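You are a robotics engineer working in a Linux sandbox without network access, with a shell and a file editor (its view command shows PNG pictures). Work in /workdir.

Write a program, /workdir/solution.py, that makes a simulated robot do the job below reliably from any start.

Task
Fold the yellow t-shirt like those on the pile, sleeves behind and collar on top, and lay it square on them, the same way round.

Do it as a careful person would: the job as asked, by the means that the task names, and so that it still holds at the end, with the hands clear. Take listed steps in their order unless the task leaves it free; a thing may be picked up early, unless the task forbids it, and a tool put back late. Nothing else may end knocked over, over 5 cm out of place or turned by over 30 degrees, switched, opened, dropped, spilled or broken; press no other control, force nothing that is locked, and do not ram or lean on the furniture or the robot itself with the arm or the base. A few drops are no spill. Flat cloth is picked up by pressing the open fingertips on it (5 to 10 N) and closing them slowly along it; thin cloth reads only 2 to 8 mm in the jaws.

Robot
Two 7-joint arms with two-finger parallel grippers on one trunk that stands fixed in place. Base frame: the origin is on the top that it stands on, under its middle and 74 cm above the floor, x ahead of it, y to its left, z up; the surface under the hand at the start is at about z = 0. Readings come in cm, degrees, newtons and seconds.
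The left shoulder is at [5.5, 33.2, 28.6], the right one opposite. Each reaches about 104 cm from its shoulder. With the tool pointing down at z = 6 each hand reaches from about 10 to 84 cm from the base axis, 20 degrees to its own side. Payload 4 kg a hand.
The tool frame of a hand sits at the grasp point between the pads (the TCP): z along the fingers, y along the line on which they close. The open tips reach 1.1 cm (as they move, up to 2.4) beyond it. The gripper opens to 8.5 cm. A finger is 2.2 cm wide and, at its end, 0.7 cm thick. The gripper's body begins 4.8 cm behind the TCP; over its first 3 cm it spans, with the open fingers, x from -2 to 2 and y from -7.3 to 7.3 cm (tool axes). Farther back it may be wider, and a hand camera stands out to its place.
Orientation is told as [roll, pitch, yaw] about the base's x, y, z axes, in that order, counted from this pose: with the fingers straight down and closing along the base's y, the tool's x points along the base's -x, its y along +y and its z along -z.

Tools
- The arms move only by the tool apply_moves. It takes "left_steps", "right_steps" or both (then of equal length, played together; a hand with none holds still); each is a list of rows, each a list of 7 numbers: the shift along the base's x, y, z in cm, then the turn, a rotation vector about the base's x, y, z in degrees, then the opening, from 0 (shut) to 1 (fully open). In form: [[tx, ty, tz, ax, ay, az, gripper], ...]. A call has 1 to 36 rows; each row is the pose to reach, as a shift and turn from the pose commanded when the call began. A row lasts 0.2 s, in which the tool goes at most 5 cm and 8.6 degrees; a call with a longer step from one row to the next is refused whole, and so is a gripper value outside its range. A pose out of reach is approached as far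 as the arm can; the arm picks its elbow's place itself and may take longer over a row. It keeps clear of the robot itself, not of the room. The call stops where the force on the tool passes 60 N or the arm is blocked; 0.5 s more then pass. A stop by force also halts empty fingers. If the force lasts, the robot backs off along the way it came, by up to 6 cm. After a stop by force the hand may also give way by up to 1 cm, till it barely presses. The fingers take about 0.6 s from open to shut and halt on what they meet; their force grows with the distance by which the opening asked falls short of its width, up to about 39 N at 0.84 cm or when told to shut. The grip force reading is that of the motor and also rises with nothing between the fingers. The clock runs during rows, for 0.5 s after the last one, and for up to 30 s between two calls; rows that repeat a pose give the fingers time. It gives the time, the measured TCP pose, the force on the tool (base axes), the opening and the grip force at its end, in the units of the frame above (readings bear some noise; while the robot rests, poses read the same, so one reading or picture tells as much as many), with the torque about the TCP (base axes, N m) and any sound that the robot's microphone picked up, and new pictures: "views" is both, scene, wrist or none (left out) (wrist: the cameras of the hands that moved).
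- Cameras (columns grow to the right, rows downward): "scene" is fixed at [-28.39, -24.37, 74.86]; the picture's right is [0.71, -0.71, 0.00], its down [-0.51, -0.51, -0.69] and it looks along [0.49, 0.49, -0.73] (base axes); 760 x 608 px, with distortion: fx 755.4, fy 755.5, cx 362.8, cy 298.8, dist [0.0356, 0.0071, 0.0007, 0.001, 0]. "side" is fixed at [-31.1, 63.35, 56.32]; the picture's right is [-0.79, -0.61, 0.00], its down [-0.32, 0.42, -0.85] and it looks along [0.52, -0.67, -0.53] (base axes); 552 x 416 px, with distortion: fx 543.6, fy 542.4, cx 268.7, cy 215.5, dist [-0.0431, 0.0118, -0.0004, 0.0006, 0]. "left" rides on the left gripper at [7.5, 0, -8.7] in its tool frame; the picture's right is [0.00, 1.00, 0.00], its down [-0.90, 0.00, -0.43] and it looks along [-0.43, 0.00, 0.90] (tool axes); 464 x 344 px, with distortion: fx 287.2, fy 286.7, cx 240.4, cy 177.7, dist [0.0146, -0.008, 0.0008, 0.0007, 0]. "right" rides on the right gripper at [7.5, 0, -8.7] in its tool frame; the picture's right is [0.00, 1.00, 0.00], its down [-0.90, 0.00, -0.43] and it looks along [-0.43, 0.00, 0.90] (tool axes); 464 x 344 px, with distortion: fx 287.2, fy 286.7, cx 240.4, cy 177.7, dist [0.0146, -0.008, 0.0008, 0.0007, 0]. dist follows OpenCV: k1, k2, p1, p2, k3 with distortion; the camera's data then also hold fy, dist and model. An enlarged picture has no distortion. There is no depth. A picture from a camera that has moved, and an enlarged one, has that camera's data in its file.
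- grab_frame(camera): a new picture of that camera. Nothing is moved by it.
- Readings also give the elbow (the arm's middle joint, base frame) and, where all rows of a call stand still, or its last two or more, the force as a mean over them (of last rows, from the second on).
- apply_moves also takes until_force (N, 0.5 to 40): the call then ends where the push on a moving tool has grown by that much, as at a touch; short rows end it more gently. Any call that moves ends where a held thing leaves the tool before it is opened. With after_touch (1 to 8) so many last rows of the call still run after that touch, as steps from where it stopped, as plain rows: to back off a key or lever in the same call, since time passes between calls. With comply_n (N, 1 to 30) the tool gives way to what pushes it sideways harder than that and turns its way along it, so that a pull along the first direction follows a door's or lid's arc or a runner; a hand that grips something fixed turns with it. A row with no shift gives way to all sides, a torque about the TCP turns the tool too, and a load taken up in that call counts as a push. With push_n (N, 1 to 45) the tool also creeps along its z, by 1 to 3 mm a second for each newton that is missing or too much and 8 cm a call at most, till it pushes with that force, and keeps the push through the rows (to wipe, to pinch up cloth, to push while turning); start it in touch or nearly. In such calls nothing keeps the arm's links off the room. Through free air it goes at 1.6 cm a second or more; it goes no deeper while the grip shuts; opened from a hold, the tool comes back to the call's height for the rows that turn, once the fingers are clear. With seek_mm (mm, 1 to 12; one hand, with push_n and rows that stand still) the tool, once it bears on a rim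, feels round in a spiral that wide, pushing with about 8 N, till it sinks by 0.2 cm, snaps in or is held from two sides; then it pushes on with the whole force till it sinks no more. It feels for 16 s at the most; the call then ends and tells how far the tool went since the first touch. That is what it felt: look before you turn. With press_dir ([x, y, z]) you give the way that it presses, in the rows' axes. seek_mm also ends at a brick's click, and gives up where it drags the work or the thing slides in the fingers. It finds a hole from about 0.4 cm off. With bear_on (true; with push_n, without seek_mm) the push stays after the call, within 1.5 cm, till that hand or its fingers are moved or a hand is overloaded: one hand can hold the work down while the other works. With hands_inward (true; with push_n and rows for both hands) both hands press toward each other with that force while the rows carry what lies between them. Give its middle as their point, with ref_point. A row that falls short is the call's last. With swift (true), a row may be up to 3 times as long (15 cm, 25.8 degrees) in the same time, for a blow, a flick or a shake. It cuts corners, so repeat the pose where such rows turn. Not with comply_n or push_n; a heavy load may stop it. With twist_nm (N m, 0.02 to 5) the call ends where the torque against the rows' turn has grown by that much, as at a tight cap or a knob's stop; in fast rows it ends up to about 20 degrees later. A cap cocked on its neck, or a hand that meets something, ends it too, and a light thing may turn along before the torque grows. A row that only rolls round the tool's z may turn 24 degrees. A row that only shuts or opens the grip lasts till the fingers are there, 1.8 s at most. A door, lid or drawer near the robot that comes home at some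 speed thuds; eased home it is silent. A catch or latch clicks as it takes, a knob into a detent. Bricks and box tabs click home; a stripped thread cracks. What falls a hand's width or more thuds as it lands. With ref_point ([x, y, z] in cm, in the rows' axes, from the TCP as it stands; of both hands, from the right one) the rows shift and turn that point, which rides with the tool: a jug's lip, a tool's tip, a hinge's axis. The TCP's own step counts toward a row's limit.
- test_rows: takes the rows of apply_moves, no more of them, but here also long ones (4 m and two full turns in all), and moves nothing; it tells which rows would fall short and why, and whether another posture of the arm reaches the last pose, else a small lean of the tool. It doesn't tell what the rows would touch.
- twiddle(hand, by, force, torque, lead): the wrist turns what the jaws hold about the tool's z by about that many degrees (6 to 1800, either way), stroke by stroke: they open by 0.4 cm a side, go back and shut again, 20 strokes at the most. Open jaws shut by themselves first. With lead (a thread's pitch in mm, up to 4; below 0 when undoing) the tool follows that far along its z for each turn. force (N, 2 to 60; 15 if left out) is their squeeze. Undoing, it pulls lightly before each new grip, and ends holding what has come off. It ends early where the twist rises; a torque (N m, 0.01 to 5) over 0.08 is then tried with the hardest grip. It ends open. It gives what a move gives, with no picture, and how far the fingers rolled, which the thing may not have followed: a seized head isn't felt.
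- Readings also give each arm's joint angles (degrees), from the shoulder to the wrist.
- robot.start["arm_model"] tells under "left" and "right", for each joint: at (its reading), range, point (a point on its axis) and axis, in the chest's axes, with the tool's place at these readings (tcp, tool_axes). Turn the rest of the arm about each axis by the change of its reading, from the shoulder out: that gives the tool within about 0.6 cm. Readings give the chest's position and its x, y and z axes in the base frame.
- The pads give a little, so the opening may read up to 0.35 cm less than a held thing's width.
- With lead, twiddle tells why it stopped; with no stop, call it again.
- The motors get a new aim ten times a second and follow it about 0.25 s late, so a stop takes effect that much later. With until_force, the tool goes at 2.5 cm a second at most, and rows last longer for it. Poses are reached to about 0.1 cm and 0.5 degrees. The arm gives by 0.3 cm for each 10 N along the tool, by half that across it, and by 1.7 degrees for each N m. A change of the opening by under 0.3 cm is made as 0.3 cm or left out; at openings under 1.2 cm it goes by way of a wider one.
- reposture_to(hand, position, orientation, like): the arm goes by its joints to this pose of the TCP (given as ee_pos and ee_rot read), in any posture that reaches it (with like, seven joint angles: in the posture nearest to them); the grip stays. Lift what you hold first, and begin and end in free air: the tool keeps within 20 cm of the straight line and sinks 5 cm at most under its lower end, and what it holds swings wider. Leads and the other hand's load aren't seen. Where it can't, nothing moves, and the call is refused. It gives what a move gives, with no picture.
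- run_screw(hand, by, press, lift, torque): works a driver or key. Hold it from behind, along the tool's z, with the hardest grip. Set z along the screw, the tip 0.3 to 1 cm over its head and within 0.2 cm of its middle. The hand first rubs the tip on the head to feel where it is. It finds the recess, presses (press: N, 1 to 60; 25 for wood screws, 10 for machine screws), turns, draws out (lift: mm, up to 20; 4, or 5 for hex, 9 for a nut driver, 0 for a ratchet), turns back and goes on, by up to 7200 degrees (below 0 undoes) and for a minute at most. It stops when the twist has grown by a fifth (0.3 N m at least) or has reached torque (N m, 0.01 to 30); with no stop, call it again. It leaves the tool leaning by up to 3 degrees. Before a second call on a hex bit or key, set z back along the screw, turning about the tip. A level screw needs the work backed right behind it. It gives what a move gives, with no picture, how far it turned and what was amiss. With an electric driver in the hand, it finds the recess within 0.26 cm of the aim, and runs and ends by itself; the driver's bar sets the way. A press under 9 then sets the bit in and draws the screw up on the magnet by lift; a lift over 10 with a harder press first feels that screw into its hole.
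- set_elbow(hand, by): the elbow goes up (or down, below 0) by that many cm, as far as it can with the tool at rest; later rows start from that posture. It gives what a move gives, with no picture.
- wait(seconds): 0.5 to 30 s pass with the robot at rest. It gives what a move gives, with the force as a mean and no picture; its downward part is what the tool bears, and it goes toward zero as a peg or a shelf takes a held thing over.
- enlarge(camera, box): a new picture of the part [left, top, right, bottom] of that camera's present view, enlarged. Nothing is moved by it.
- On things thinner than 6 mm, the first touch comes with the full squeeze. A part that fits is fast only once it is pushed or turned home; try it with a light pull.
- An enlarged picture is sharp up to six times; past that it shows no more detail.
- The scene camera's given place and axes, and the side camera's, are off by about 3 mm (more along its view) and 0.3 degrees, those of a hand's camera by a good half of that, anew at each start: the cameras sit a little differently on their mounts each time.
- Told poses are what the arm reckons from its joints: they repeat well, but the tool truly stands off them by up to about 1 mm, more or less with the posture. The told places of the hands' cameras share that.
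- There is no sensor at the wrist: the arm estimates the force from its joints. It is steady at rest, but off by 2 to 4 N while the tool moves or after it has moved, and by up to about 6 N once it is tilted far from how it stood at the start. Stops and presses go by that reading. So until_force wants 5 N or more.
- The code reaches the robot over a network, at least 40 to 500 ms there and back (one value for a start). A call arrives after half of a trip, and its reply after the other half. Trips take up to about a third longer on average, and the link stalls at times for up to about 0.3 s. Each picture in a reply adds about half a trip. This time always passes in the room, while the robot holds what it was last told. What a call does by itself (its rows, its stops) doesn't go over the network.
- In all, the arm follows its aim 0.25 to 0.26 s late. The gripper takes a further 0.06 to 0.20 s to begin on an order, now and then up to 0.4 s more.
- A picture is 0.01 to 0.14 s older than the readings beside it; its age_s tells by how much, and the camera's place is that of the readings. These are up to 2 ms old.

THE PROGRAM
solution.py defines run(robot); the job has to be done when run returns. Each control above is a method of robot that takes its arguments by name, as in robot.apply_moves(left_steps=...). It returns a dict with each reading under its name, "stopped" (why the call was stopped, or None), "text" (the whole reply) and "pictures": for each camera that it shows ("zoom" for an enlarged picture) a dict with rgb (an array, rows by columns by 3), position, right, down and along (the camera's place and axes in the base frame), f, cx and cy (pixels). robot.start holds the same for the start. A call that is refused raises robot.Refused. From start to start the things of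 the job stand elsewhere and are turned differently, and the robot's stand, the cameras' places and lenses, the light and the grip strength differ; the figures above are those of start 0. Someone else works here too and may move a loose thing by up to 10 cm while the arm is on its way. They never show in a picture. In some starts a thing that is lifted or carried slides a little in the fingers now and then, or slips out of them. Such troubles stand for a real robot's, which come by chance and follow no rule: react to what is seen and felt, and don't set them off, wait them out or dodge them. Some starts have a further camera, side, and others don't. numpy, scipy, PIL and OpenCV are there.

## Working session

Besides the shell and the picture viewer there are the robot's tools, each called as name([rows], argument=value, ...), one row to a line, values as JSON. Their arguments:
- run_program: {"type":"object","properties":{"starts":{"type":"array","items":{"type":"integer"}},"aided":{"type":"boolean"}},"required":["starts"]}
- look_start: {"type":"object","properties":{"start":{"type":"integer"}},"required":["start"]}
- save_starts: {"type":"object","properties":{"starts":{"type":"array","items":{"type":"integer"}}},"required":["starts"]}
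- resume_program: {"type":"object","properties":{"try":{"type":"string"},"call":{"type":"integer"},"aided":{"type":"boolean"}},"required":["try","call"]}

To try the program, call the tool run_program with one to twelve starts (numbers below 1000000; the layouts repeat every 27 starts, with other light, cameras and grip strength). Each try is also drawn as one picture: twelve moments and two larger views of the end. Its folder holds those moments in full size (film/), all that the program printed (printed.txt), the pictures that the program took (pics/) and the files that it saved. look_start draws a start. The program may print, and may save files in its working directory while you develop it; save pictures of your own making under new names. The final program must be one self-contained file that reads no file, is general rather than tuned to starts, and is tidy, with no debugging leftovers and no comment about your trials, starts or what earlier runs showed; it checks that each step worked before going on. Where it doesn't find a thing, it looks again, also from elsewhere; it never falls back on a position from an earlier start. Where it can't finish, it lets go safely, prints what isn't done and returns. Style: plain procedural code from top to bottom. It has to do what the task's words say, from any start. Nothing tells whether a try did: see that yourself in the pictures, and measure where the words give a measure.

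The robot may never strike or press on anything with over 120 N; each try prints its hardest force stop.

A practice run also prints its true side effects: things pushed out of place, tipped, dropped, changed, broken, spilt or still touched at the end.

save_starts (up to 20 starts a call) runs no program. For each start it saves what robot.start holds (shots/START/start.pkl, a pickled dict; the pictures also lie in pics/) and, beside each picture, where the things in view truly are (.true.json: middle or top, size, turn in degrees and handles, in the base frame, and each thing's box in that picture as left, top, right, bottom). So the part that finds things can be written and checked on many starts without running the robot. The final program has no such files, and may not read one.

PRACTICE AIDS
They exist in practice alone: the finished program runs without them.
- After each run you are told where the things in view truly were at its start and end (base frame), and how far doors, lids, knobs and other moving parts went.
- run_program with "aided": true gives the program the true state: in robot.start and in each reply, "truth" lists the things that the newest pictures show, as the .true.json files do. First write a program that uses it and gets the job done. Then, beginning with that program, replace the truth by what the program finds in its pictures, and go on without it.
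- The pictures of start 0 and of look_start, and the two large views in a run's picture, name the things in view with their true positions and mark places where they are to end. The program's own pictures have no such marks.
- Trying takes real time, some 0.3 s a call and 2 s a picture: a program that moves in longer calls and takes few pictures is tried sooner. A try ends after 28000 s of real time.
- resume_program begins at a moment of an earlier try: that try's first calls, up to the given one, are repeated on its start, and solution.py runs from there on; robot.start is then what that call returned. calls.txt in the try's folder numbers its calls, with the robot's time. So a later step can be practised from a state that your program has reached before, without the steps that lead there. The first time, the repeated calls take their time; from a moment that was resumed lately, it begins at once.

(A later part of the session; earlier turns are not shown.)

View /workdir/runs/014_start54/film/11_224s.png

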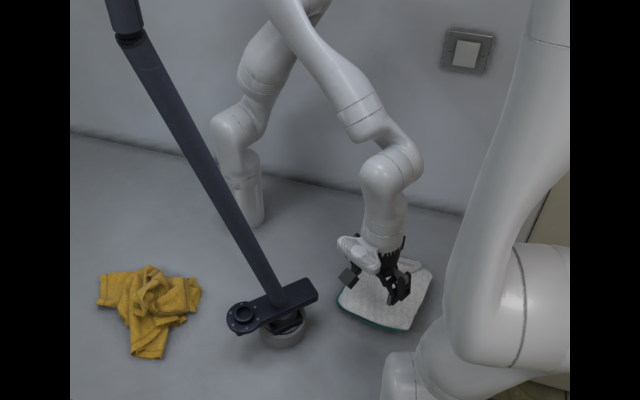

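```bash
cd /workdir && ls dev && wc -l dev/*.py && cat dev/arm.py
```

```text
__pycache__
acts.py
arm.py
base0.py
base1.py
brief.py
build.py
common.py
fake.py
job.py
kin.py
looks.py
m_a0.png
m_a1.png
m_b0.png
m_b1.png
m_l.png
m_r.png
mont.py
note.py
o.png
plans.py
see.py
states.py
story.py
t1.py
t2.py
t3.py
t4.py
t5.py
t6.py
t7.py
t8.py
v.png
walls.py
   135 dev/acts.py
   469 dev/arm.py
    35 dev/base0.py
   124 dev/base1.py
     8 dev/brief.py
    10 dev/build.py
    27 dev/common.py
    23 dev/fake.py
   350 dev/job.py
    35 dev/kin.py
    18 dev/looks.py
    20 dev/mont.py
    20 dev/note.py
   242 dev/plans.py
   268 dev/see.py
    21 dev/states.py
    21 dev/story.py
    11 dev/t1.py
    19 dev/t2.py
    43 dev/t3.py
    15 dev/t4.py
    19 dev/t5.py
    38 dev/t6.py
    16 dev/t7.py
    36 dev/t8.py
     2 dev/walls.py
  2025 total
import numpy as np
import cv2
from scipy import ndimage, sparse
from scipy.spatial import cKDTree
from scipy.spatial.transform import Rotation

HANDS = ("left", "right")
OTHER = {"left": "right", "right": "left"}
DOWN = np.diag([-1.0, 1.0, -1.0])      # tool axes at roll = pitch = yaw = 0
UP = np.array([0.0, 0.0, 1.0])
HOVER = 9.0                            # fingertip height for moves with empty hands
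NEVER = 1e3                            # cost of what cannot be done

# Balls that cover an arm: (share of the link, radius) and (place in the tool frame, radius).
UPPER_ARM = np.array([(0.0, 7.0), (0.25, 5.5), (0.5, 5.0), (0.75, 5.5), (1.0, 7.0)])
FOREARM = np.array([(0.28, 5.0), (0.52, 4.2), (0.76, 4.5), (1.0, 5.8)])
GRIPPER = np.array([(0, 0, -23, 4.5), (3.5, 2, -16, 4.2), (3.5, -2, -16, 4.2), (0, 0, -12, 4.3), (7.5, 0, -9, 2.3),
                    (0, 3, -6, 3.2), (0, -3, -6, 3.2), (0, 0, -1, 2.5)])
RADII = np.r_[UPPER_ARM[:, 1], FOREARM[:, 1], GRIPPER[:, 3]]
# Balls that cover the trunk: foot, plate, mast and head.
TRUNK = np.array([(0, 0, 3, 6.0)] + [(x, 0, 10, 3.8) for x in (-10, -5, 0, 4)]
                 + [(-16 * k / 18, 0, 10 + 60 * k / 18, 2.0) for k in range(19)] + [(-14, 0, 80, 8.0)])

now = {}                               # the robot, its last reply and what it was last told
room = {}                              # the wall, the table top and the pile


class Trouble(Exception):
    """A step that could not be done."""


# ---------------------------------------------------------------- geometry

def unit(v):
    return v / np.maximum(np.linalg.norm(v, axis=-1, keepdims=True), 1e-9)


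def heading(v):
    return np.degrees(np.arctan2(v[..., 1], v[..., 0]))


def toward(angle):
    return np.stack([np.cos(np.radians(angle)), np.sin(np.radians(angle))], -1)


def across(way):
    """The direction to the left of a level one."""
    return np.stack([-way[..., 1], way[..., 0]], -1)


def wrapped(angle):
    return (angle + 180) % 360 - 180


def at_height(xy, z):
    xy = np.asarray(xy, float)
    return np.concatenate([xy, np.broadcast_to(z, xy.shape[:-1])[..., None]], -1)


def turn(axis, degrees):
    """Rotation matrices about unit axes; both may be arrays."""
    k = np.cross(np.eye(3), np.asarray(axis, float)[..., None, :])
    a = np.radians(degrees)[..., None, None]
    return np.eye(3) + np.sin(a) * k + (1 - np.cos(a)) * (k @ k)


def tip_length(opening):
    """How far the fingertips reach beyond the TCP."""
    return np.interp(opening, [0, 0.4, 0.5, 0.6, 0.8, 1], [2.35, 2.27, 2.2, 2.08, 1.7, 1.1])


# ---------------------------------------------------------------- arm model

def read_arms(start):
    chest = np.array(start["chest position"])
    for hand in HANDS:
        model = {key: np.array(value, float) for key, value in start["arm_model"][hand].items()}
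        model["point"] += chest
        model["tcp"] += chest
        model["axis"] = unit(model["axis"])
        model["tool_axes"] = Rotation.from_matrix(model["tool_axes"].T).as_matrix()
        now[hand] = {"model": model, "opening": 1.0, "aim": None}
        points, axes, _, _ = forward(hand, np.zeros(7))
        model["sign"] = np.sign(axes.sum(1))
        model["shoulder"] = np.r_[points[0, :2], points[1, 2]]
        model["column"] = np.array([(*points[0, :2], z, 5.3) for z in (3, 9, 15, 21)])


def forward(hand, joints):
    """Joint places, joint axes, TCP and tool axes for an array of postures."""
    model = now[hand]["model"]
    frame = np.broadcast_to(np.eye(3), joints.shape[:-1] + (3, 3))
    shift, points, axes = 0, [], []
    for i in range(7):
        points.append(frame @ model["point"][i] + shift)
        axes.append(frame @ model["axis"][i])
        frame = frame @ turn(model["axis"][i], joints[..., i] - model["at"][i])
        shift = points[-1] - frame @ model["point"][i]
    return np.stack(points, -2), np.stack(axes, -2), frame @ model["tcp"] + shift, frame @ model["tool_axes"]


def inverse(hand, joints, tcp, tool, rounds):
    """Move postures to TCP poses with the least joint motion, as the arm does; also gives what is left."""
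    low, high = now[hand]["model"]["range"].T
    for k in range(rounds + 1):
        points, axes, here, frame = forward(hand, joints)
        twist = np.cross(frame, tool, axis=-2).sum(-1) / 2
        miss = np.concatenate([tcp - here, 30 * twist], -1)
        if k == rounds:
            return joints, np.linalg.norm(tcp - here, axis=-1) + 10 * np.linalg.norm(tool - frame, axis=(-1, -2))
        rates = np.concatenate([np.cross(axes, here[..., None, :] - points), 30 * axes], -1)
        step = np.degrees(rates @ np.linalg.solve(np.swapaxes(rates, -1, -2) @ rates + 4 * np.eye(6), miss[..., None]))[..., 0]
        joints = np.clip(joints + step / np.maximum(1, np.abs(step).max(-1, keepdims=True) / 25), low, high)


def postures_for(hand, tcp, tool, swing):
    """Elbow-up postures for TCP poses, with the elbow swung sideways by about `swing`."""
    model = now[hand]["model"]
    way = heading(tcp - 31 * tool[..., 2] - model["shoulder"])
    roll = wrapped(way - heading(tool[..., 1]) - 90)
    seed = np.stack(np.broadcast_arrays(way + swing / 2, 30, -0.7 * swing, 95, 0.3 * swing, 55, roll), -1)
    return inverse(hand, seed * model["sign"], tcp, tool, 14)


def balls(hand, joints):
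    points, _, tcp, tool = forward(hand, joints)
    shoulder, elbow, wrist = (points[..., i, None, :] for i in (1, 3, 5))
    return np.concatenate([shoulder + (elbow - shoulder) * UPPER_ARM[:, :1], elbow + (wrist - elbow) * FOREARM[:, :1],
                           tcp[..., None, :] + GRIPPER[:, :3] @ np.swapaxes(tool, -1, -2)], -2)


def gap(centres, radii, others, other_radii):
    """Least distance between two sets of balls."""
    square = ((centres ** 2).sum(-1)[..., :, None] + (others ** 2).sum(-1)[..., None, :]
              - 2 * centres @ np.swapaxes(others, -1, -2))
    return (np.sqrt(np.maximum(square, 0)) - radii[:, None] - other_radii).min((-1, -2))


def clearance(hand, body):
    """Distance of an arm's balls from the walls, the table, the trunk and both arms' columns."""
    fixed = np.r_[TRUNK, now[OTHER[hand]]["model"]["column"]]
    own = np.r_[now[hand]["model"]["column"], [(*now[hand]["model"]["shoulder"], 6.5)]]
    least = np.minimum(gap(body, RADII, fixed[:, :3], fixed[:, 3]), gap(body[..., 8:, :], RADII[8:], own[:, :3], own[:, 3]) - 2)
    least = np.minimum(least, gap(body[..., 10:, :], RADII[10:], body[..., 1:3, :], RADII[1:3]) - 1)
    least = np.minimum(least, (body[..., :-1, 2] - RADII[:-1]).min(-1))
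    normals, distances = room["walls"]
    return np.minimum(least, (distances - 2 - body[..., :2] @ normals.T - RADII[:, None]).min((-1, -2)))


def crowding(distance):
    return np.where(distance < 0, NEVER - distance, np.maximum(4 - distance, 0) ** 2 / 4)


def posture_cost(hand, joints, miss, body):
    low, high = now[hand]["model"]["range"].T
    margin = np.minimum(joints - low, high - joints).min(-1)
    return np.where((miss > 1) | (margin < 3), NEVER + miss, np.maximum(20 - margin, 0) ** 2 / 100) + crowding(clearance(hand, body))


def joints_now(hand):
    return np.array(now["reply"][hand + "_joint angles"], float)


# ---------------------------------------------------------------- planning of grips

def leaning(lean, yaw):
    """Tool axes with the fingers slanted toward the vector `lean`, by its length in degrees."""
    return turn(unit(np.cross(at_height(lean, 0), UP)), np.linalg.norm(lean, axis=-1)) @ turn(UP, yaw) @ DOWN


def grip_ways(hand, grip, partner):
    """Ways for one hand to carry out a grip, leaning as it needs to: costs, postures, tool axes and balls along its path."""
    spin = np.broadcast_to(grip.get("spin", 0), len(grip["path"]))
    skew, swing = (a.reshape(-1, 1) for a in np.meshgrid(np.arange(0.0, 360, 30), [0, -50, 50]))
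    yaw = grip["closing"] - 90 + skew
    cost = grip.get("fussy", 24) * np.sin(np.radians(skew)) ** 2 + (swing / 80) ** 2
    changes = np.r_[[(0, 0)], 12 * toward(np.arange(0, 360, 60)), 24 * toward(np.arange(30, 360, 60))]
    trail = []
    for k, tip in enumerate(grip["path"]):
        if k == 0 or grip.get("press"):        # both fingertips stay at one height
            lean = toward(yaw + spin[k]) * np.array([0, -10, 10, -20, 20, -30, 30])[:, None]
        else:
            lean = lean + changes
            cost = cost + (changes ** 2).sum(1) / 2000
        tool = leaning(lean, yaw + spin[k])
        tcp = tip - tip_length(0) * tool[..., 2]
        joints, miss = postures_for(hand, tcp, tool, swing) if k == 0 else inverse(hand, joints, tcp, tool, 4)
        body = balls(hand, joints)
        cost = cost + posture_cost(hand, joints, miss, body) / 2 + (lean ** 2).sum(-1) / (2500 if k else 500)
        guess = 0
        if partner is not None:
            beside = partner["path"][k] + np.array([8, 16, 24, 32])[:, None] * UP
            guess = np.maximum(6 - gap(body, RADII, beside, 4.5), 0) ** 2 / 12
        alive = np.flatnonzero(cost.min(1) < cost.min() + 15)
        pick = alive[:, None], (cost + guess)[alive].argmin(1)[:, None]
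        cost, lean, joints, yaw = cost[pick], lean[pick], joints[pick], yaw[alive]
        trail = [[part[alive] for part in step] for step in trail] + [[joints, tool[pick], body[pick]]]
        if cost.min() > NEVER / 2:
            return None
    joints, tools, bodies = (np.concatenate(part, 1) for part in zip(*trail))
    above, miss = inverse(hand, joints[:, 0], at_height(grip["path"][0][:2], HOVER) - tip_length(0) * tools[:, 0, :, 2], tools[:, 0], 4)
    body = balls(hand, above)
    cost = cost[:, 0] + posture_cost(hand, above, miss, body) / 2 + np.abs(above - joints_now(hand)).max(1) / 300
    return cost, above, tools, np.concatenate([body[:, None], bodies], 1)


def plan_grips(grips):
    """Share one or two grips out among the hands; gives the cost and each hand's grip, first posture and tool axes."""
    best, tips = (NEVER, None), np.concatenate([grip["path"] for grip in grips])
    fixed = np.r_[TRUNK, now["left"]["model"]["column"], now["right"]["model"]["column"]]
    hanging = np.r_[at_height(tips[tips[:, 2] > 24, :2], 10), [(0, 0, NEVER)]]        # cloth below the raised hands
    brushing = max(5 - gap(hanging, np.zeros(len(hanging)), fixed[:, :3], fixed[:, 3]), 0) ** 2
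    for order in (HANDS, HANDS[::-1]):
        ways = []
        for hand, grip, partner in zip(order, grips, grips[::-1] if len(grips) == 2 else [None]):
            ways.append(grip_ways(hand, grip, partner))
            if ways[-1] is None or ways[-1][0].min() > best[0]:
                break
        else:
            cost = ways[0][0] + brushing
            if len(grips) == 2:
                apart = gap(ways[0][3][:, None], RADII, ways[1][3][None], RADII).min(-1)
                cost = cost[:, None] + ways[1][0] + crowding(apart - 0.5) + np.maximum(9 - apart, 0) / 3
            pick = np.unravel_index(cost.argmin(), cost.shape)
            if cost[pick] < min(best[0], NEVER / 2):
                best = (cost[pick], {hand: dict(grip, joints=way[1][i], tools=way[2][i], bodies=way[3][i])
                                     for hand, grip, way, i in zip(order, grips, ways, pick)})
    return best


# ---------------------------------------------------------------- moving

def find_route(hand, start, goal, other_joints, margin):
    """Postures that lead one empty hand to the goal posture past the room and the other arm, or None."""
    other = balls(OTHER[hand], other_joints)
    low, high = now[hand]["model"]["range"].T
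    weights = np.array([1, 1, 0.7, 0.8, 0.4, 0.5, 0.25])

    def free(joints):
        body = balls(hand, joints)
        return np.minimum(np.minimum(clearance(hand, body), gap(body, RADII, other, RADII) + 1.5 - margin), body[..., -1, 2] - HOVER - 0.5)

    if np.abs(goal - start).max() < 3:
        return []
    ends = free(np.stack([start, goal]))
    if ends[1] < -1:
        return None
    enough = min(1.5, ends.min() - 0.3)

    def linked(a, b):
        count = int(np.abs((b - a) * weights).max() / 5) + 3
        return free(np.linspace(a, b, count)).min(0) > enough

    if linked(start, goal):
        return [goal]
    random = np.random.default_rng(0)
    trees = [[[start]], [[goal]]]
    for spread in (25, 40, 55, 70, 70, 70):
        stops = np.clip(start + (goal - start) * random.random((300, 1)) + random.normal(0, spread, (300, 7)) * weights, low + 8, high - 8)
        stops = stops[free(stops) > 2][:120]
        if not len(stops):
            continue
        joined = []
        for tree in trees:
            tips = np.array([branch[-1] for branch in tree])
            nearest = np.linalg.norm((stops[:, None] - tips) * weights, axis=-1).argmin(1)
            joined.append({i: tree[nearest[i]] + [stops[i]] for i in np.flatnonzero(linked(tips[nearest], stops))})
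        routes = [joined[0][i] + joined[1][i][-2::-1] for i in joined[0] if i in joined[1]]
        if routes:
            return min(routes, key=lambda route: np.linalg.norm(np.diff(route, axis=0) * weights, axis=1).sum())[1:]
        for tree, branches in zip(trees, joined):
            tree += branches.values()
    return None


def follow_route(hand, route):
    for goal in route:
        start = joints_now(hand)
        hops = int(np.abs(goal - start)[:6].max() / 70) + 1
        for joints in np.linspace(start, goal, hops + 1)[1:]:
            _, _, tcp, tool = forward(hand, joints)
            angles = Rotation.from_matrix(tool @ DOWN).as_euler("xyz", degrees=True)
            now["reply"] = now["robot"].reposture_to(hand=hand, position=tcp.tolist(), orientation=angles.tolist(), like=joints.tolist())
            now[hand]["aim"] = None
            note('hop', [hand], np.round(joints_now(hand) - joints), round(np.abs(goal - start).max() / hops))
            if now["reply"]["stopped"]:
                raise Trouble("the arm was stopped on its way")


def rest_postures(hand):
    """Drawn-in postures all round the shoulder, the nearest first."""
    way, out, z, roll = (a.ravel() for a in np.meshgrid(np.arange(-165.0, 166, 15), [30, 42], [14, 26], [-90, 0, 90]))
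    tcp = at_height(now[hand]["model"]["shoulder"][:2] + out[:, None] * toward(way), z)
    joints, miss = postures_for(hand, tcp, turn(UP, way + 180 + roll) @ DOWN, 0 * way)
    cost = posture_cost(hand, joints, miss, balls(hand, joints))
    joints = joints[cost < 3]
    return joints[np.argsort((np.abs(joints - joints_now(hand)) * [2, 1, 1, 1, 1, 1, 0.3]).sum(1))]


def out_of_the_way(hand, bodies, spare=6.0):
    """The nearest drawn-in posture that keeps the spare distance, or most of it, from the other arm's balls."""
    rests = np.r_[[joints_now(hand)], rest_postures(hand)]
    return rests[np.minimum(gap(balls(hand, rests)[:, None], RADII, bodies, RADII).min(1), spare).argmax()]


def take_postures(goals):
    """Bring the empty hands to the given postures, one after the other; an arm in the way draws back first. Tells whether it could."""
    for margin, drawn_back in ((4, 0), (4, 1), (4, 2), (1.5, 0), (1.5, 1), (1.5, 2)):
        for first, second in (HANDS, HANDS[::-1]):
            legs = [(hand, goals.get(hand, joints_now(hand))) for hand in (first, second)]
            for hand in (second, first)[:drawn_back]:
                sweep = balls(OTHER[hand], np.linspace(joints_now(OTHER[hand]), dict(legs)[OTHER[hand]], 6))
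                legs.insert(0, (hand, out_of_the_way(hand, sweep, 10)))
            joints, routes = {hand: joints_now(hand) for hand in HANDS}, []
            for hand, goal in legs:
                routes.append(find_route(hand, joints[hand], goal, joints[OTHER[hand]], margin))
                joints[hand] = goal
                if routes[-1] is None:
                    break
            else:
                try:
                    for (hand, _), route in zip(legs, routes):
                        follow_route(hand, route)
                    return True
                except now["robot"].Refused:
                    note('REFUSED', [], hand, margin, drawn_back)
                    continue
    return False


def aim_now(hand):
    """The pose that the hand was last told, or where it stands if it did not get there."""
    reply = now["reply"]
    return now[hand]["aim"] or (np.array(reply[hand + "_ee_pos"]),
                                Rotation.from_euler("xyz", reply[hand + "_ee_rot"], degrees=True).as_matrix() @ DOWN)


def move(legs, speed=4.0, **options):
    """Move hands through lists of (TCP, tool axes, opening), in step with each other; tells whether they arrived."""
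    last = {hand: (*aim_now(hand), now[hand]["opening"]) for hand in legs}
    rows = {hand: [] for hand in legs}
    for goals in zip(*legs.values()):
        goals = dict(zip(legs, goals))
        turns = {hand: Rotation.from_matrix(goals[hand][1] @ last[hand][1].T).as_rotvec() for hand in legs}
        count = max(max(np.linalg.norm(goals[hand][0] - last[hand][0]) / speed, np.linalg.norm(turns[hand]) / 0.14) for hand in legs)
        for hand in legs:
            (tcp, tool, opening), (origin, frame) = last[hand], aim_now(hand)
            for share in np.linspace(0, 1, int(count) + 2)[1:]:
                rotation = Rotation.from_rotvec(turns[hand] * share) * Rotation.from_matrix(tool @ frame.T)
                rows[hand].append(np.r_[tcp + (goals[hand][0] - tcp) * share - origin, rotation.as_rotvec(degrees=True),
                                        opening + (goals[hand][2] - opening) * share].tolist())
        last = goals
    if len(rows[hand]) > 36:
        half = len(legs[hand]) // 2
        return all(move({hand: leg[part] for hand, leg in legs.items()}, speed, **options) for part in (np.s_[:half], np.s_[half:]))
    reply = now["reply"] = now["robot"].apply_moves(**{hand + "_steps": rows[hand] for hand in legs}, **options)
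    arrived = not reply["stopped"] and all(np.linalg.norm(last[hand][0] - reply[hand + "_ee_pos"]) < 1.2 for hand in legs)
    for hand in legs:
        now[hand].update(opening=last[hand][2], aim=last[hand][:2] if arrived else None)
    note('move', list(legs), arrived)
    return arrived


def fingertips_at(tip, tool, opening):
    """The goal of a move that puts the lowest edge of the fingertips at the height of `tip`."""
    low_edge = 0.9 * abs(tool[2, 0]) + (0.7 + 4.25 * opening) * abs(tool[2, 1])
    return np.asarray(tip) - tip_length(opening) * tool[:, 2] + low_edge * UP, tool, opening


# ---------------------------------------------------------------- cameras

def project(picture, points):
    """Pixels and depths of points in the base frame."""
    offset = np.asarray(points, float) - picture["position"]
    depth = offset @ picture["along"]
    x, y = (offset @ picture[axis] / np.maximum(depth, 1e-6) for axis in ("right", "down"))
    square = x * x + y * y
    k1, k2, p1, p2, k3 = picture.get("dist", np.zeros(5))
    scale = 1 + square * (k1 + square * (k2 + square * k3))
    x, y = x * scale + 2 * p1 * x * y + p2 * (square + 2 * x * x), y * scale + p1 * (square + 2 * y * y) + 2 * p2 * x * y
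    pixels = np.stack([picture["f"] * x + picture["cx"], picture.get("fy", picture["f"]) * y + picture["cy"]], -1)
    return np.where(((square < 2) & (depth > 0))[..., None], pixels, -10), depth


def sight_gap(eye, targets, centres, radii):
    """How far the lines from an eye to the targets pass from some balls."""
    rays = targets - eye[..., None, :]
    lengths = np.linalg.norm(rays, axis=-1)[..., None]
    offsets = centres - eye[..., None, :]
    along = unit(rays) @ np.swapaxes(offsets, -1, -2)
    nearest = np.clip(along, 0, lengths)
    return (np.sqrt(np.maximum((offsets ** 2).sum(-1)[..., None, :] - 2 * nearest * along + nearest ** 2, 0)) - radii).min(-1)


def camera_mount(hand):
    """Place and axes (right, down, along) of a hand's camera in its tool frame."""
    start = now["robot"].start
    picture = start["pictures"][hand]
    tool = Rotation.from_euler("xyz", start[hand + "_ee_rot"], degrees=True).as_matrix() @ DOWN
    axes = np.array([picture[name] for name in ("right", "down", "along")]).T
    return tool.T @ (np.array(picture["position"]) - start[hand + "_ee_pos"]), tool.T @ axes


def in_frame(picture, pixels, on_hand):
    """Which pixels lie inside a picture and, for a hand's camera, clear of the open fingers."""
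    height, width = picture["rgb"].shape[:2]
    column, row = pixels[..., 0], pixels[..., 1]
    lowest = np.where(np.abs(column - picture["cx"]) < 70, 0.85, 0.6) if on_hand else 0.99
    return (column > 4) & (column < width - 4) & (row > 4) & (row < lowest * height)


def plan_look(hand, targets, distance, upright, used):
    """A few unlike ways for a hand's camera to see the targets well, each with its cost, hand, posture and eye point."""
    place, axes = camera_mount(hand)
    picture = now["robot"].start["pictures"][hand]
    slants = [(0, 0)] + [(tilt, way) for tilt in (12, 24, 36, 48) for way in range(0, 360, 45)]
    tilt, way, roll, far = np.array([(*slant, roll, far) for slant in slants for roll in range(0, 360, 30) for far in (1, 1.15, 1.3)], float).T
    camera = turn(at_height(toward(way), 0), tilt) @ turn(UP, roll) @ DOWN
    eye = targets.mean(0) - (distance * far)[:, None] * unit(camera @ [0, -0.2, 1])
    tool = camera @ axes.T
    joints, miss = postures_for(hand, eye - tool @ place, tool, 0 * tilt)
    body = balls(hand, joints)
    local = (targets - eye[:, None]) @ camera
    seen = in_frame(picture, picture["f"] * local[..., :2] / np.maximum(local[..., 2:], 1) + (picture["cx"], picture["cy"]), True)
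    fixed = np.r_[TRUNK, now["left"]["model"]["column"], now["right"]["model"]["column"]]
    seen &= (sight_gap(eye, targets, fixed[:, :3], fixed[:, 3]) > 0) & (sight_gap(eye, targets, body[:, :9], RADII[:9]) > 0)
    cost = (posture_cost(hand, joints, miss, body) + 80 * (1 - seen.mean(1)) + upright * (tilt / 18) ** 2 + 3 * (far - 1)
            + np.abs(joints - joints_now(hand)).max(1) / 150)
    for earlier in used:
        cost += np.maximum(18 - np.linalg.norm((eye - earlier["position"])[:, :2], axis=1), 0)
    picks = []
    for i in np.argsort(cost)[:200]:
        if cost[i] < NEVER and len(picks) < 5 and all(np.abs(joints[i] - joints[k])[:6].max() > 25 for k in picks):
            picks.append(i)
    return [(cost[i], hand, joints[i], eye[i]) for i in picks]


def look_at(targets, distance, upright=1.0, used=()):
    """A list with a hand camera's picture of the targets, taken away from the used pictures; empty if no hand gets there."""
    plans = [plan for hand in HANDS for plan in plan_look(hand, targets, distance, upright, used)]
    for cost, hand, joints, eye in sorted(plans, key=lambda plan: plan[0]):
        other = OTHER[hand]
        rests = np.r_[[joints_now(other)], rest_postures(other)]
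        bodies = balls(other, rests)
        spare = np.minimum(sight_gap(eye, targets, bodies, RADII).min(1), gap(bodies, RADII, balls(hand, joints), RADII) - 3)
        pick = np.minimum(spare, 3).argmax()
        if take_postures({hand: joints, other: rests[pick]} if pick else {hand: joints}):
            note('look', [], hand, round(cost, 1))
            return [seen_by(hand, now["robot"].grab_frame(camera=hand))]
        note('no way to look', [], hand, round(cost, 1))
    return []


def seen_by(camera, reply):
    """A camera's picture, with a mask of the pixels that the robot itself doesn't cover."""
    picture = dict(reply["pictures"][camera])
    rows, columns = np.indices(picture["rgb"].shape[:2])
    clear = in_frame(picture, np.stack([columns, rows], -1), camera in HANDS).astype(np.uint8)
    parts = [TRUNK]
    for hand in HANDS:
        body = np.c_[balls(hand, joints_now(hand)), RADII][:9 if hand == camera else None]
        parts += [now[hand]["model"]["column"], body, (body[1:] + body[:-1]) / 2]
    parts = np.concatenate(parts)
    for pixel, depth, radius in zip(*project(picture, parts[:, :3]), parts[:, 3]):
        if depth > radius + 3 and tuple(pixel) != (-10, -10):
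            cv2.circle(clear, tuple(pixel.astype(int).tolist()), int(picture["f"] * (radius + 0.5) / (depth - radius / 2)), 0, -1)
    picture["clear"] = clear
    return picture
exec(open('/workdir/dev/note.py').read())  # DEBUG
```

```bash
cd /workdir && cat dev/plans.py
```

```text
from see import *

# ---------------------------------------------------------------- the grips of each step

LENGTH = 38.5                          # of the spread shirt, from hem to collar
BODY = 14.0                            # half its width
SPAN = 22.0                            # half its width over the sleeves
SLEEVE_LINE = 24.0                     # from the hem to where the shirt doubles over when it hangs by its sleeves
DRAG = 12.0                            # how far the hem is drawn to spread the shirt
FOLD_AT = np.array([8.8, 8.2])          # from the middle to a side fold, at the sleeve and at the hem
SIDES = np.array([1, -1])              # left and right, looking toward the collar


def over_pile(path):
    """A path that is raised where it passes the pile."""
    path[1:, 2] = np.maximum(path[1:, 2], ground(path[1:, :2], 3.5) + 0.8)
    return path


def arc(start, end, height, last):
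    angles = np.linspace(0, np.pi, 7)
    return over_pile(at_height(start + (end - start) * (1 - np.cos(angles))[:, None] / 2, 0.1 + last * angles / np.pi + height * np.sin(angles)))


def lay_grips(frame, tips, closings):
    """Hang the shirt up by its sleeves, then draw it out on the table."""
    grips = []
    for side, tip, closing in zip(SIDES, tips, closings):
        places = np.r_[[tip, (tip + spot(frame, 13, side * 18)) / 2], spot(frame, [13, 12, 23, 37], side * SPAN)]
        grips.append({"path": over_pile(at_height(places, [0.1, 20, 33, 27, 13, 1.6])), "closing": closing, "fussy": 3})
    return grips


def spread_grips(way, pinches, reach, drag):
    """Swing the hem up and over, so that the collar part falls open, and draw it back."""
    angles = np.radians(np.linspace(0, 103, 6))
    radii = np.interp(angles, [0, 1], [reach - 2, reach + 0.3])
    along = np.r_[reach - 1.2 - radii * np.cos(angles), reach - 4, reach - 15, 6.5 - drag / 2, 3.5 - drag, 1.5 - drag]
    heights = np.r_[radii * np.sin(angles), reach - 1, reach - 4, 13, 4.5, 0.8]
    along[0], heights[0] = 0, 0.1
    return [{"path": over_pile(at_height(pinch + along[:, None] * way, heights)), "closing": heading(way), "wipe": -way}
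            for pinch in pinches]


def smooth_grips(way, pinches):
    """Draw the shoulders away from the hem, to take out folds across the chest."""
    if variant(0, 1) == 0:
        return [{"path": at_height(pinch + np.array([-1.5, 3.5])[:, None] * way, 0.1), "closing": heading(way) + 90, "press": True, "fussy": 3}
                for pinch in pinches]
    return [{"path": over_pile(at_height(pinch + np.array([0, 0.5, 2.5, 5, 6])[:, None] * way, [0.1, 5, 8, 4, 0.8])), "closing": heading(way), "wipe": 1.5 * way, "fussy": 8}
            for pinch in pinches]


def side_grips(frame, side, pinches, widths):
    """Turn a sleeve and the hem's corner over, so that the fold runs at the given distances from the middle."""
    inward, grips = -side * across(frame[1]), []
    for pinch, width, last in zip(pinches, widths, (1.3, 0.8)):
        travel = 2 * (side * within(frame, pinch)[1] - width) - TRAVEL_LESS
        grips.append({"path": arc(pinch, pinch + travel * inward, 0.45 * travel + 0.3, last), "closing": heading(inward),
                      "wipe": 3.5 * inward})
    return grips


TRAVEL_LESS = 2.2


def half_grips(way, pinches, ends):
    """Turn the hem over onto the shoulders."""
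    return [{"path": arc(pinch, end, 15.5, 1.5), "closing": heading(way), "wipe": 3.5 * way} for pinch, end in zip(pinches, ends)]


def pile_grips(way, pinches, offsets, length):
    """Lift the folded shirt by its fold and lay it down the other way up, from the pile's collar edge to its foot."""
    pile = room["pile"]
    foot = (pile["middle"] - length / 2 * pile["way"], pile["way"])
    spin = wrapped(heading(-pile["way"]) - heading(way))
    middle = np.mean([pinch - offset * across(way) for pinch, offset in zip(pinches, offsets)], axis=0) + 15 * way
    shares = np.linspace(0, 1, 3 + int(max(np.linalg.norm(spot(foot, 23, 0) - middle) / 8, abs(spin) / 25)))
    grips = []
    for pinch, offset in zip(pinches, offsets):
        lift = at_height(pinch + np.array([0, 5, 12])[:, None] * way, [0.3, 11, 19])
        flight = middle + shares[:, None] * (spot(foot, 23, 0) - middle) + offset * across(toward(heading(way) + spin * shares))
        landing = at_height(spot(foot, [22.5, 18, 12, 7.3, 3.9], -offset), pile["top"] + np.array([18.4, 16, 12, 7, 1.3]))
        grips.append({"path": np.r_[lift, at_height(flight, pile["top"] + 24), landing], "closing": heading(way), "opening": 0.5,
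                      "spin": spin * np.r_[0, 0, 0, shares, np.ones(5)], "wipe": -3 * pile["way"]})
    return grips


# ---------------------------------------------------------------- choosing where to work

def chart_reach():
    """Note for each hand how well it can work at each place, on the table and above it."""
    steps = np.arange(-MAP, MAP, 3.0)
    places = np.stack(np.meshgrid(steps, steps, [0.0, 15.0, 30.0], indexing="ij"), -1)
    leans = np.r_[[(0, 0)], 15 * toward(np.arange(0, 360, 90)), 30 * toward(np.arange(0, 360, 60))]
    for hand in HANDS:
        outward = places - now[hand]["model"]["shoulder"]
        reach = now[hand]["reach"] = np.full(places.shape[:-1], 20.0)
        usable = (free_around(places[..., :2]) > -9) & (np.linalg.norm(outward, axis=-1) < 100)
        for lean in leans:
            toll = (lean ** 2).sum() / 200
            open_cells = usable & (reach > toll + 1)
            tool = leaning(lean, heading(outward[open_cells])[:, None, None] + np.array([90, 180, 270]))
            tcp = places[open_cells][:, None, None] - tip_length(0) * tool[..., 2]
            joints, miss = postures_for(hand, tcp, tool, np.array([[0], [-50], [50]]))
            cost = posture_cost(hand, joints, miss, balls(hand, joints)).min((1, 2))
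            reach[open_cells] = np.minimum(reach[open_cells], cost + toll)
        reach += 3 * ndimage.distance_transform_edt(reach >= 20, sampling=(1, 1, 5))


def paths_of(grips):
    return np.array([grip["path"] for grip in grips])


def rough_cost(paths):
    """A quick guess at what two hands' paths (..., hand, point, xyz) cost, whichever hand takes which."""
    cells = np.moveaxis((paths + (MAP, MAP, 0)) / (3, 3, 15), -1, 0)
    reach = np.array([ndimage.map_coordinates(now[hand]["reach"], cells, order=1, mode="nearest") for hand in HANDS])
    left, right = (reach.max(-1) + reach.mean(-1)) / 2
    shoulders = [now[hand]["model"]["shoulder"][:2] for hand in HANDS]
    costs = []
    for first, second in ((0, 1), (1, 0)):
        tips = paths[..., first, :, :2], paths[..., second, :, :2]
        apart = unit(unit(shoulders[0] - tips[0]) - unit(shoulders[1] - tips[1]))
        crossed = (1 - (apart * unit(tips[0] - tips[1])).sum(-1)).max(-1)
        costs.append(left[..., first] + right[..., second] + 8 * crossed)
    return np.minimum(*costs)


def moved(points, poses, pivot):
    """Points after they were turned about a pivot and brought to poses (x, y, turn); heights stay."""
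    ways = toward(poses[..., 2]).reshape(poses.shape[:-1] + (1,) * (points.ndim - 1) + (2,))
    offsets = points[..., :2] - pivot
    places = poses[..., :2].reshape(ways.shape) + offsets[..., :1] * ways + offsets[..., 1:] * across(ways)
    return places if points.shape[-1] == 2 else at_height(places, points[..., 2])


def best_pose(poses, guesses, true_cost, tries):
    """The best of the poses with the lowest guessed costs; the neighbours of poor ones are passed over."""
    best, guesses = (NEVER, None), guesses.copy()
    for _ in range(tries):
        i = guesses.argmin()
        if guesses[i] >= NEVER:
            break
        cost = true_cost(poses[i], best[0])
        best = min(best, (cost, poses[i]), key=lambda pair: pair[0])
        apart = np.linalg.norm(poses[:, :2] - poses[i, :2], axis=1) + np.abs(wrapped(poses[:, 2] - poses[i, 2])) / 3
        guesses += (6 if cost > best[0] + 5 or cost >= NEVER else 1.5) * np.exp(-(apart / 7) ** 2)
        guesses[i] = NEVER
    return best


def usual_steps(frame):
    """The grips of all steps on the table, for a shirt that lies as it should."""
    way = frame[1]
    return [spread_grips(way, spot(frame, DRAG + 0.5, SIDES * (BODY - 2)), SLEEVE_LINE, DRAG),
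            lay_grips(frame, spot(frame, 20, SIDES * 13), [heading(way)] * 2),
            half_grips(way, spot(frame, 1, SIDES * 6.2), spot(frame, 32, SIDES * 6.2))] + \
           [side_grips(frame, side, spot(frame, [26, 1.5], side * np.array([SPAN - 2.5, BODY - 0.5])), FOLD_AT) for side in SIDES]


def choose_frame():
    """Where and which way round the shirt can be spread and folded with both hands."""
    steps = np.arange(-75.0, 76, 2)
    poses = np.stack(np.meshgrid(steps, steps, np.arange(0.0, 360, 7.5)), -1).reshape(-1, 3)
    poses = poses[bare_around(poses[:, :2]) > 11]
    frame, pivot = (np.zeros(2), toward(0)), np.array([LENGTH / 2, 0])
    body = np.array([(along, side * BODY) for along in range(0, 37, 4) for side in SIDES] + [(along, aside) for along in (0, LENGTH) for aside in (-7, 0, 7)])
    sleeves = np.array([(along, side * aside) for along, aside in ((22, 18), (25, 22), (30, 22), (36, 22), (35, 18), (43, 5)) for side in SIDES])

    def squeeze(poses):
        tips = moved(sleeves, poses, pivot)
        return ((np.maximum(3 - bare_around(moved(body, poses, pivot)), 0) ** 2).sum(-1)
                + (np.maximum(2 - free_around(tips), 0) ** 2).sum(-1) / 2 + np.maximum(3 - bare_around(tips), 0).sum(-1) / 2)

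    def true_cost(pose, limit):
        cost = squeeze(pose)
        steps = usual_steps((moved(frame[0], pose, pivot), toward(pose[2])))
        for grips in sorted(steps, key=lambda grips: -rough_cost(paths_of(grips))):
            cost += plan_grips(grips)[0] if cost < limit else NEVER
        now['dbg'].append((pose, cost))  # DEBUG
        return cost

    poses = poses[squeeze(poses) < 60]
    guesses = squeeze(poses) + sum(rough_cost(moved(paths_of(grips), poses, pivot)) for grips in usual_steps(frame))
    now['dbg'] = []; now['guess'] = (poses, guesses, squeeze)  # DEBUG
    cost, pose = best_pose(poses, guesses, true_cost, 130)
    if cost >= NEVER:
        raise Trouble("there is no room to spread the shirt")
    return moved(frame[0], pose, pivot), toward(pose[2])


def slid(shirt, pose):
    """The shirt as it would lie with its middle at a pose."""
    pivot = shirt["area"].mean(0)
    return dict(shirt, way=toward(heading(shirt["way"]) + pose[2]), **{part: moved(shirt[part], pose, pivot) for part in ("area", "outline")})


def plan_slide(shirt, grips_of, fixed_end):
    """Poses (x, y, turn) through which to slide the shirt, to one where its grips can be done; None if there is none."""
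    pivot = shirt["area"].mean(0)
    steps, turns = np.arange(-70.0, 71, 2), np.arange(-195.0, 196, 15)
    poses = np.stack(np.meshgrid(steps + pivot[0] % 2, steps + pivot[1] % 2, turns, indexing="ij"), -1)
    start = np.linalg.norm(poses - (*pivot, 0), axis=-1).argmin()
    cells, poses = np.arange(poses[..., 0].size).reshape(poses.shape[:-1]), poses.reshape(-1, 3)
    spare = bare_around(poses[:, :2])
    spare[spare > 3] = bare_around(moved(shirt["outline"][::10], poses[spare > 3], pivot)).min(-1)
    spare[bare_around(poses[:, :2]) <= 3] = -9
    press = np.moveaxis(at_height(poses[:, :2] + MAP, 0) / 3, -1, 0)
    reach = np.min([ndimage.map_coordinates(now[hand]["reach"], press, order=1, mode="nearest") for hand in HANDS], axis=0)
    toll = 1 + np.maximum(2.5 - spare, 0) ** 3 / 3 + reach / 4
    rows, columns, lengths = [], [], []
    for step in ((1, 0, 0), (0, 1, 0), (1, 1, 0), (1, -1, 0), (0, 0, 1), (1, 0, 1), (1, 0, -1), (0, 1, 1), (0, 1, -1)):
        rows.append(cells[1:-1, 1:-1, 1:-1].ravel())
        columns.append(np.roll(cells, step, (0, 1, 2))[1:-1, 1:-1, 1:-1].ravel())
        lengths.append(np.linalg.norm(step) * (toll[rows[-1]] + toll[columns[-1]]))
    graph = sparse.csr_matrix((np.concatenate(lengths), (np.concatenate(rows), np.concatenate(columns))), (cells.size,) * 2)
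    effort, before = sparse.csgraph.dijkstra(graph, False, start, return_predecessors=True)
    effort = effort / 25 + 2 * np.maximum(2 - spare, 0) ** 2
    goals = np.flatnonzero(effort < effort.min() + 30)
    paths = paths_of(grips_of(shirt))
    if fixed_end:
        pinches = moved(paths[:, :1], poses[goals], pivot)
        ends = np.broadcast_to(paths[:, -1:], pinches.shape)
        twist = wrapped(heading(np.diff(pinches, axis=1)) - heading(np.diff(ends, axis=1)))[:, 0, 0]
        effort[goals] += (twist / 50) ** 2 + np.linalg.norm((pinches - ends).mean(1)[:, 0], axis=1) / 7
        guesses = rough_cost(np.concatenate([pinches, ends], 2))
    else:
        guesses = rough_cost(moved(paths, poses[goals], pivot))

    def true_cost(pose, _):
        return effort[np.abs(poses - pose).sum(1).argmin()] + plan_grips(grips_of(slid(shirt, pose)))[0]

    cost, goal = best_pose(poses[goals], effort[goals] + guesses, true_cost, 45)
    if cost >= NEVER:
        return None
    route = [np.abs(poses - goal).sum(1).argmin()]
    while route[-1] != start:
        route.append(before[route[-1]])
    note('slide plan', [], round(cost, 1), round(effort[route[0]], 1), poses[route[-1]].round(), goal.round(), spare[route].min().round(1))
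    route = ndimage.uniform_filter1d(poses[route[::-1]], 3, axis=0, mode="nearest")
    return np.r_[[poses[start]], route[2:-2:2], [goal]]
```

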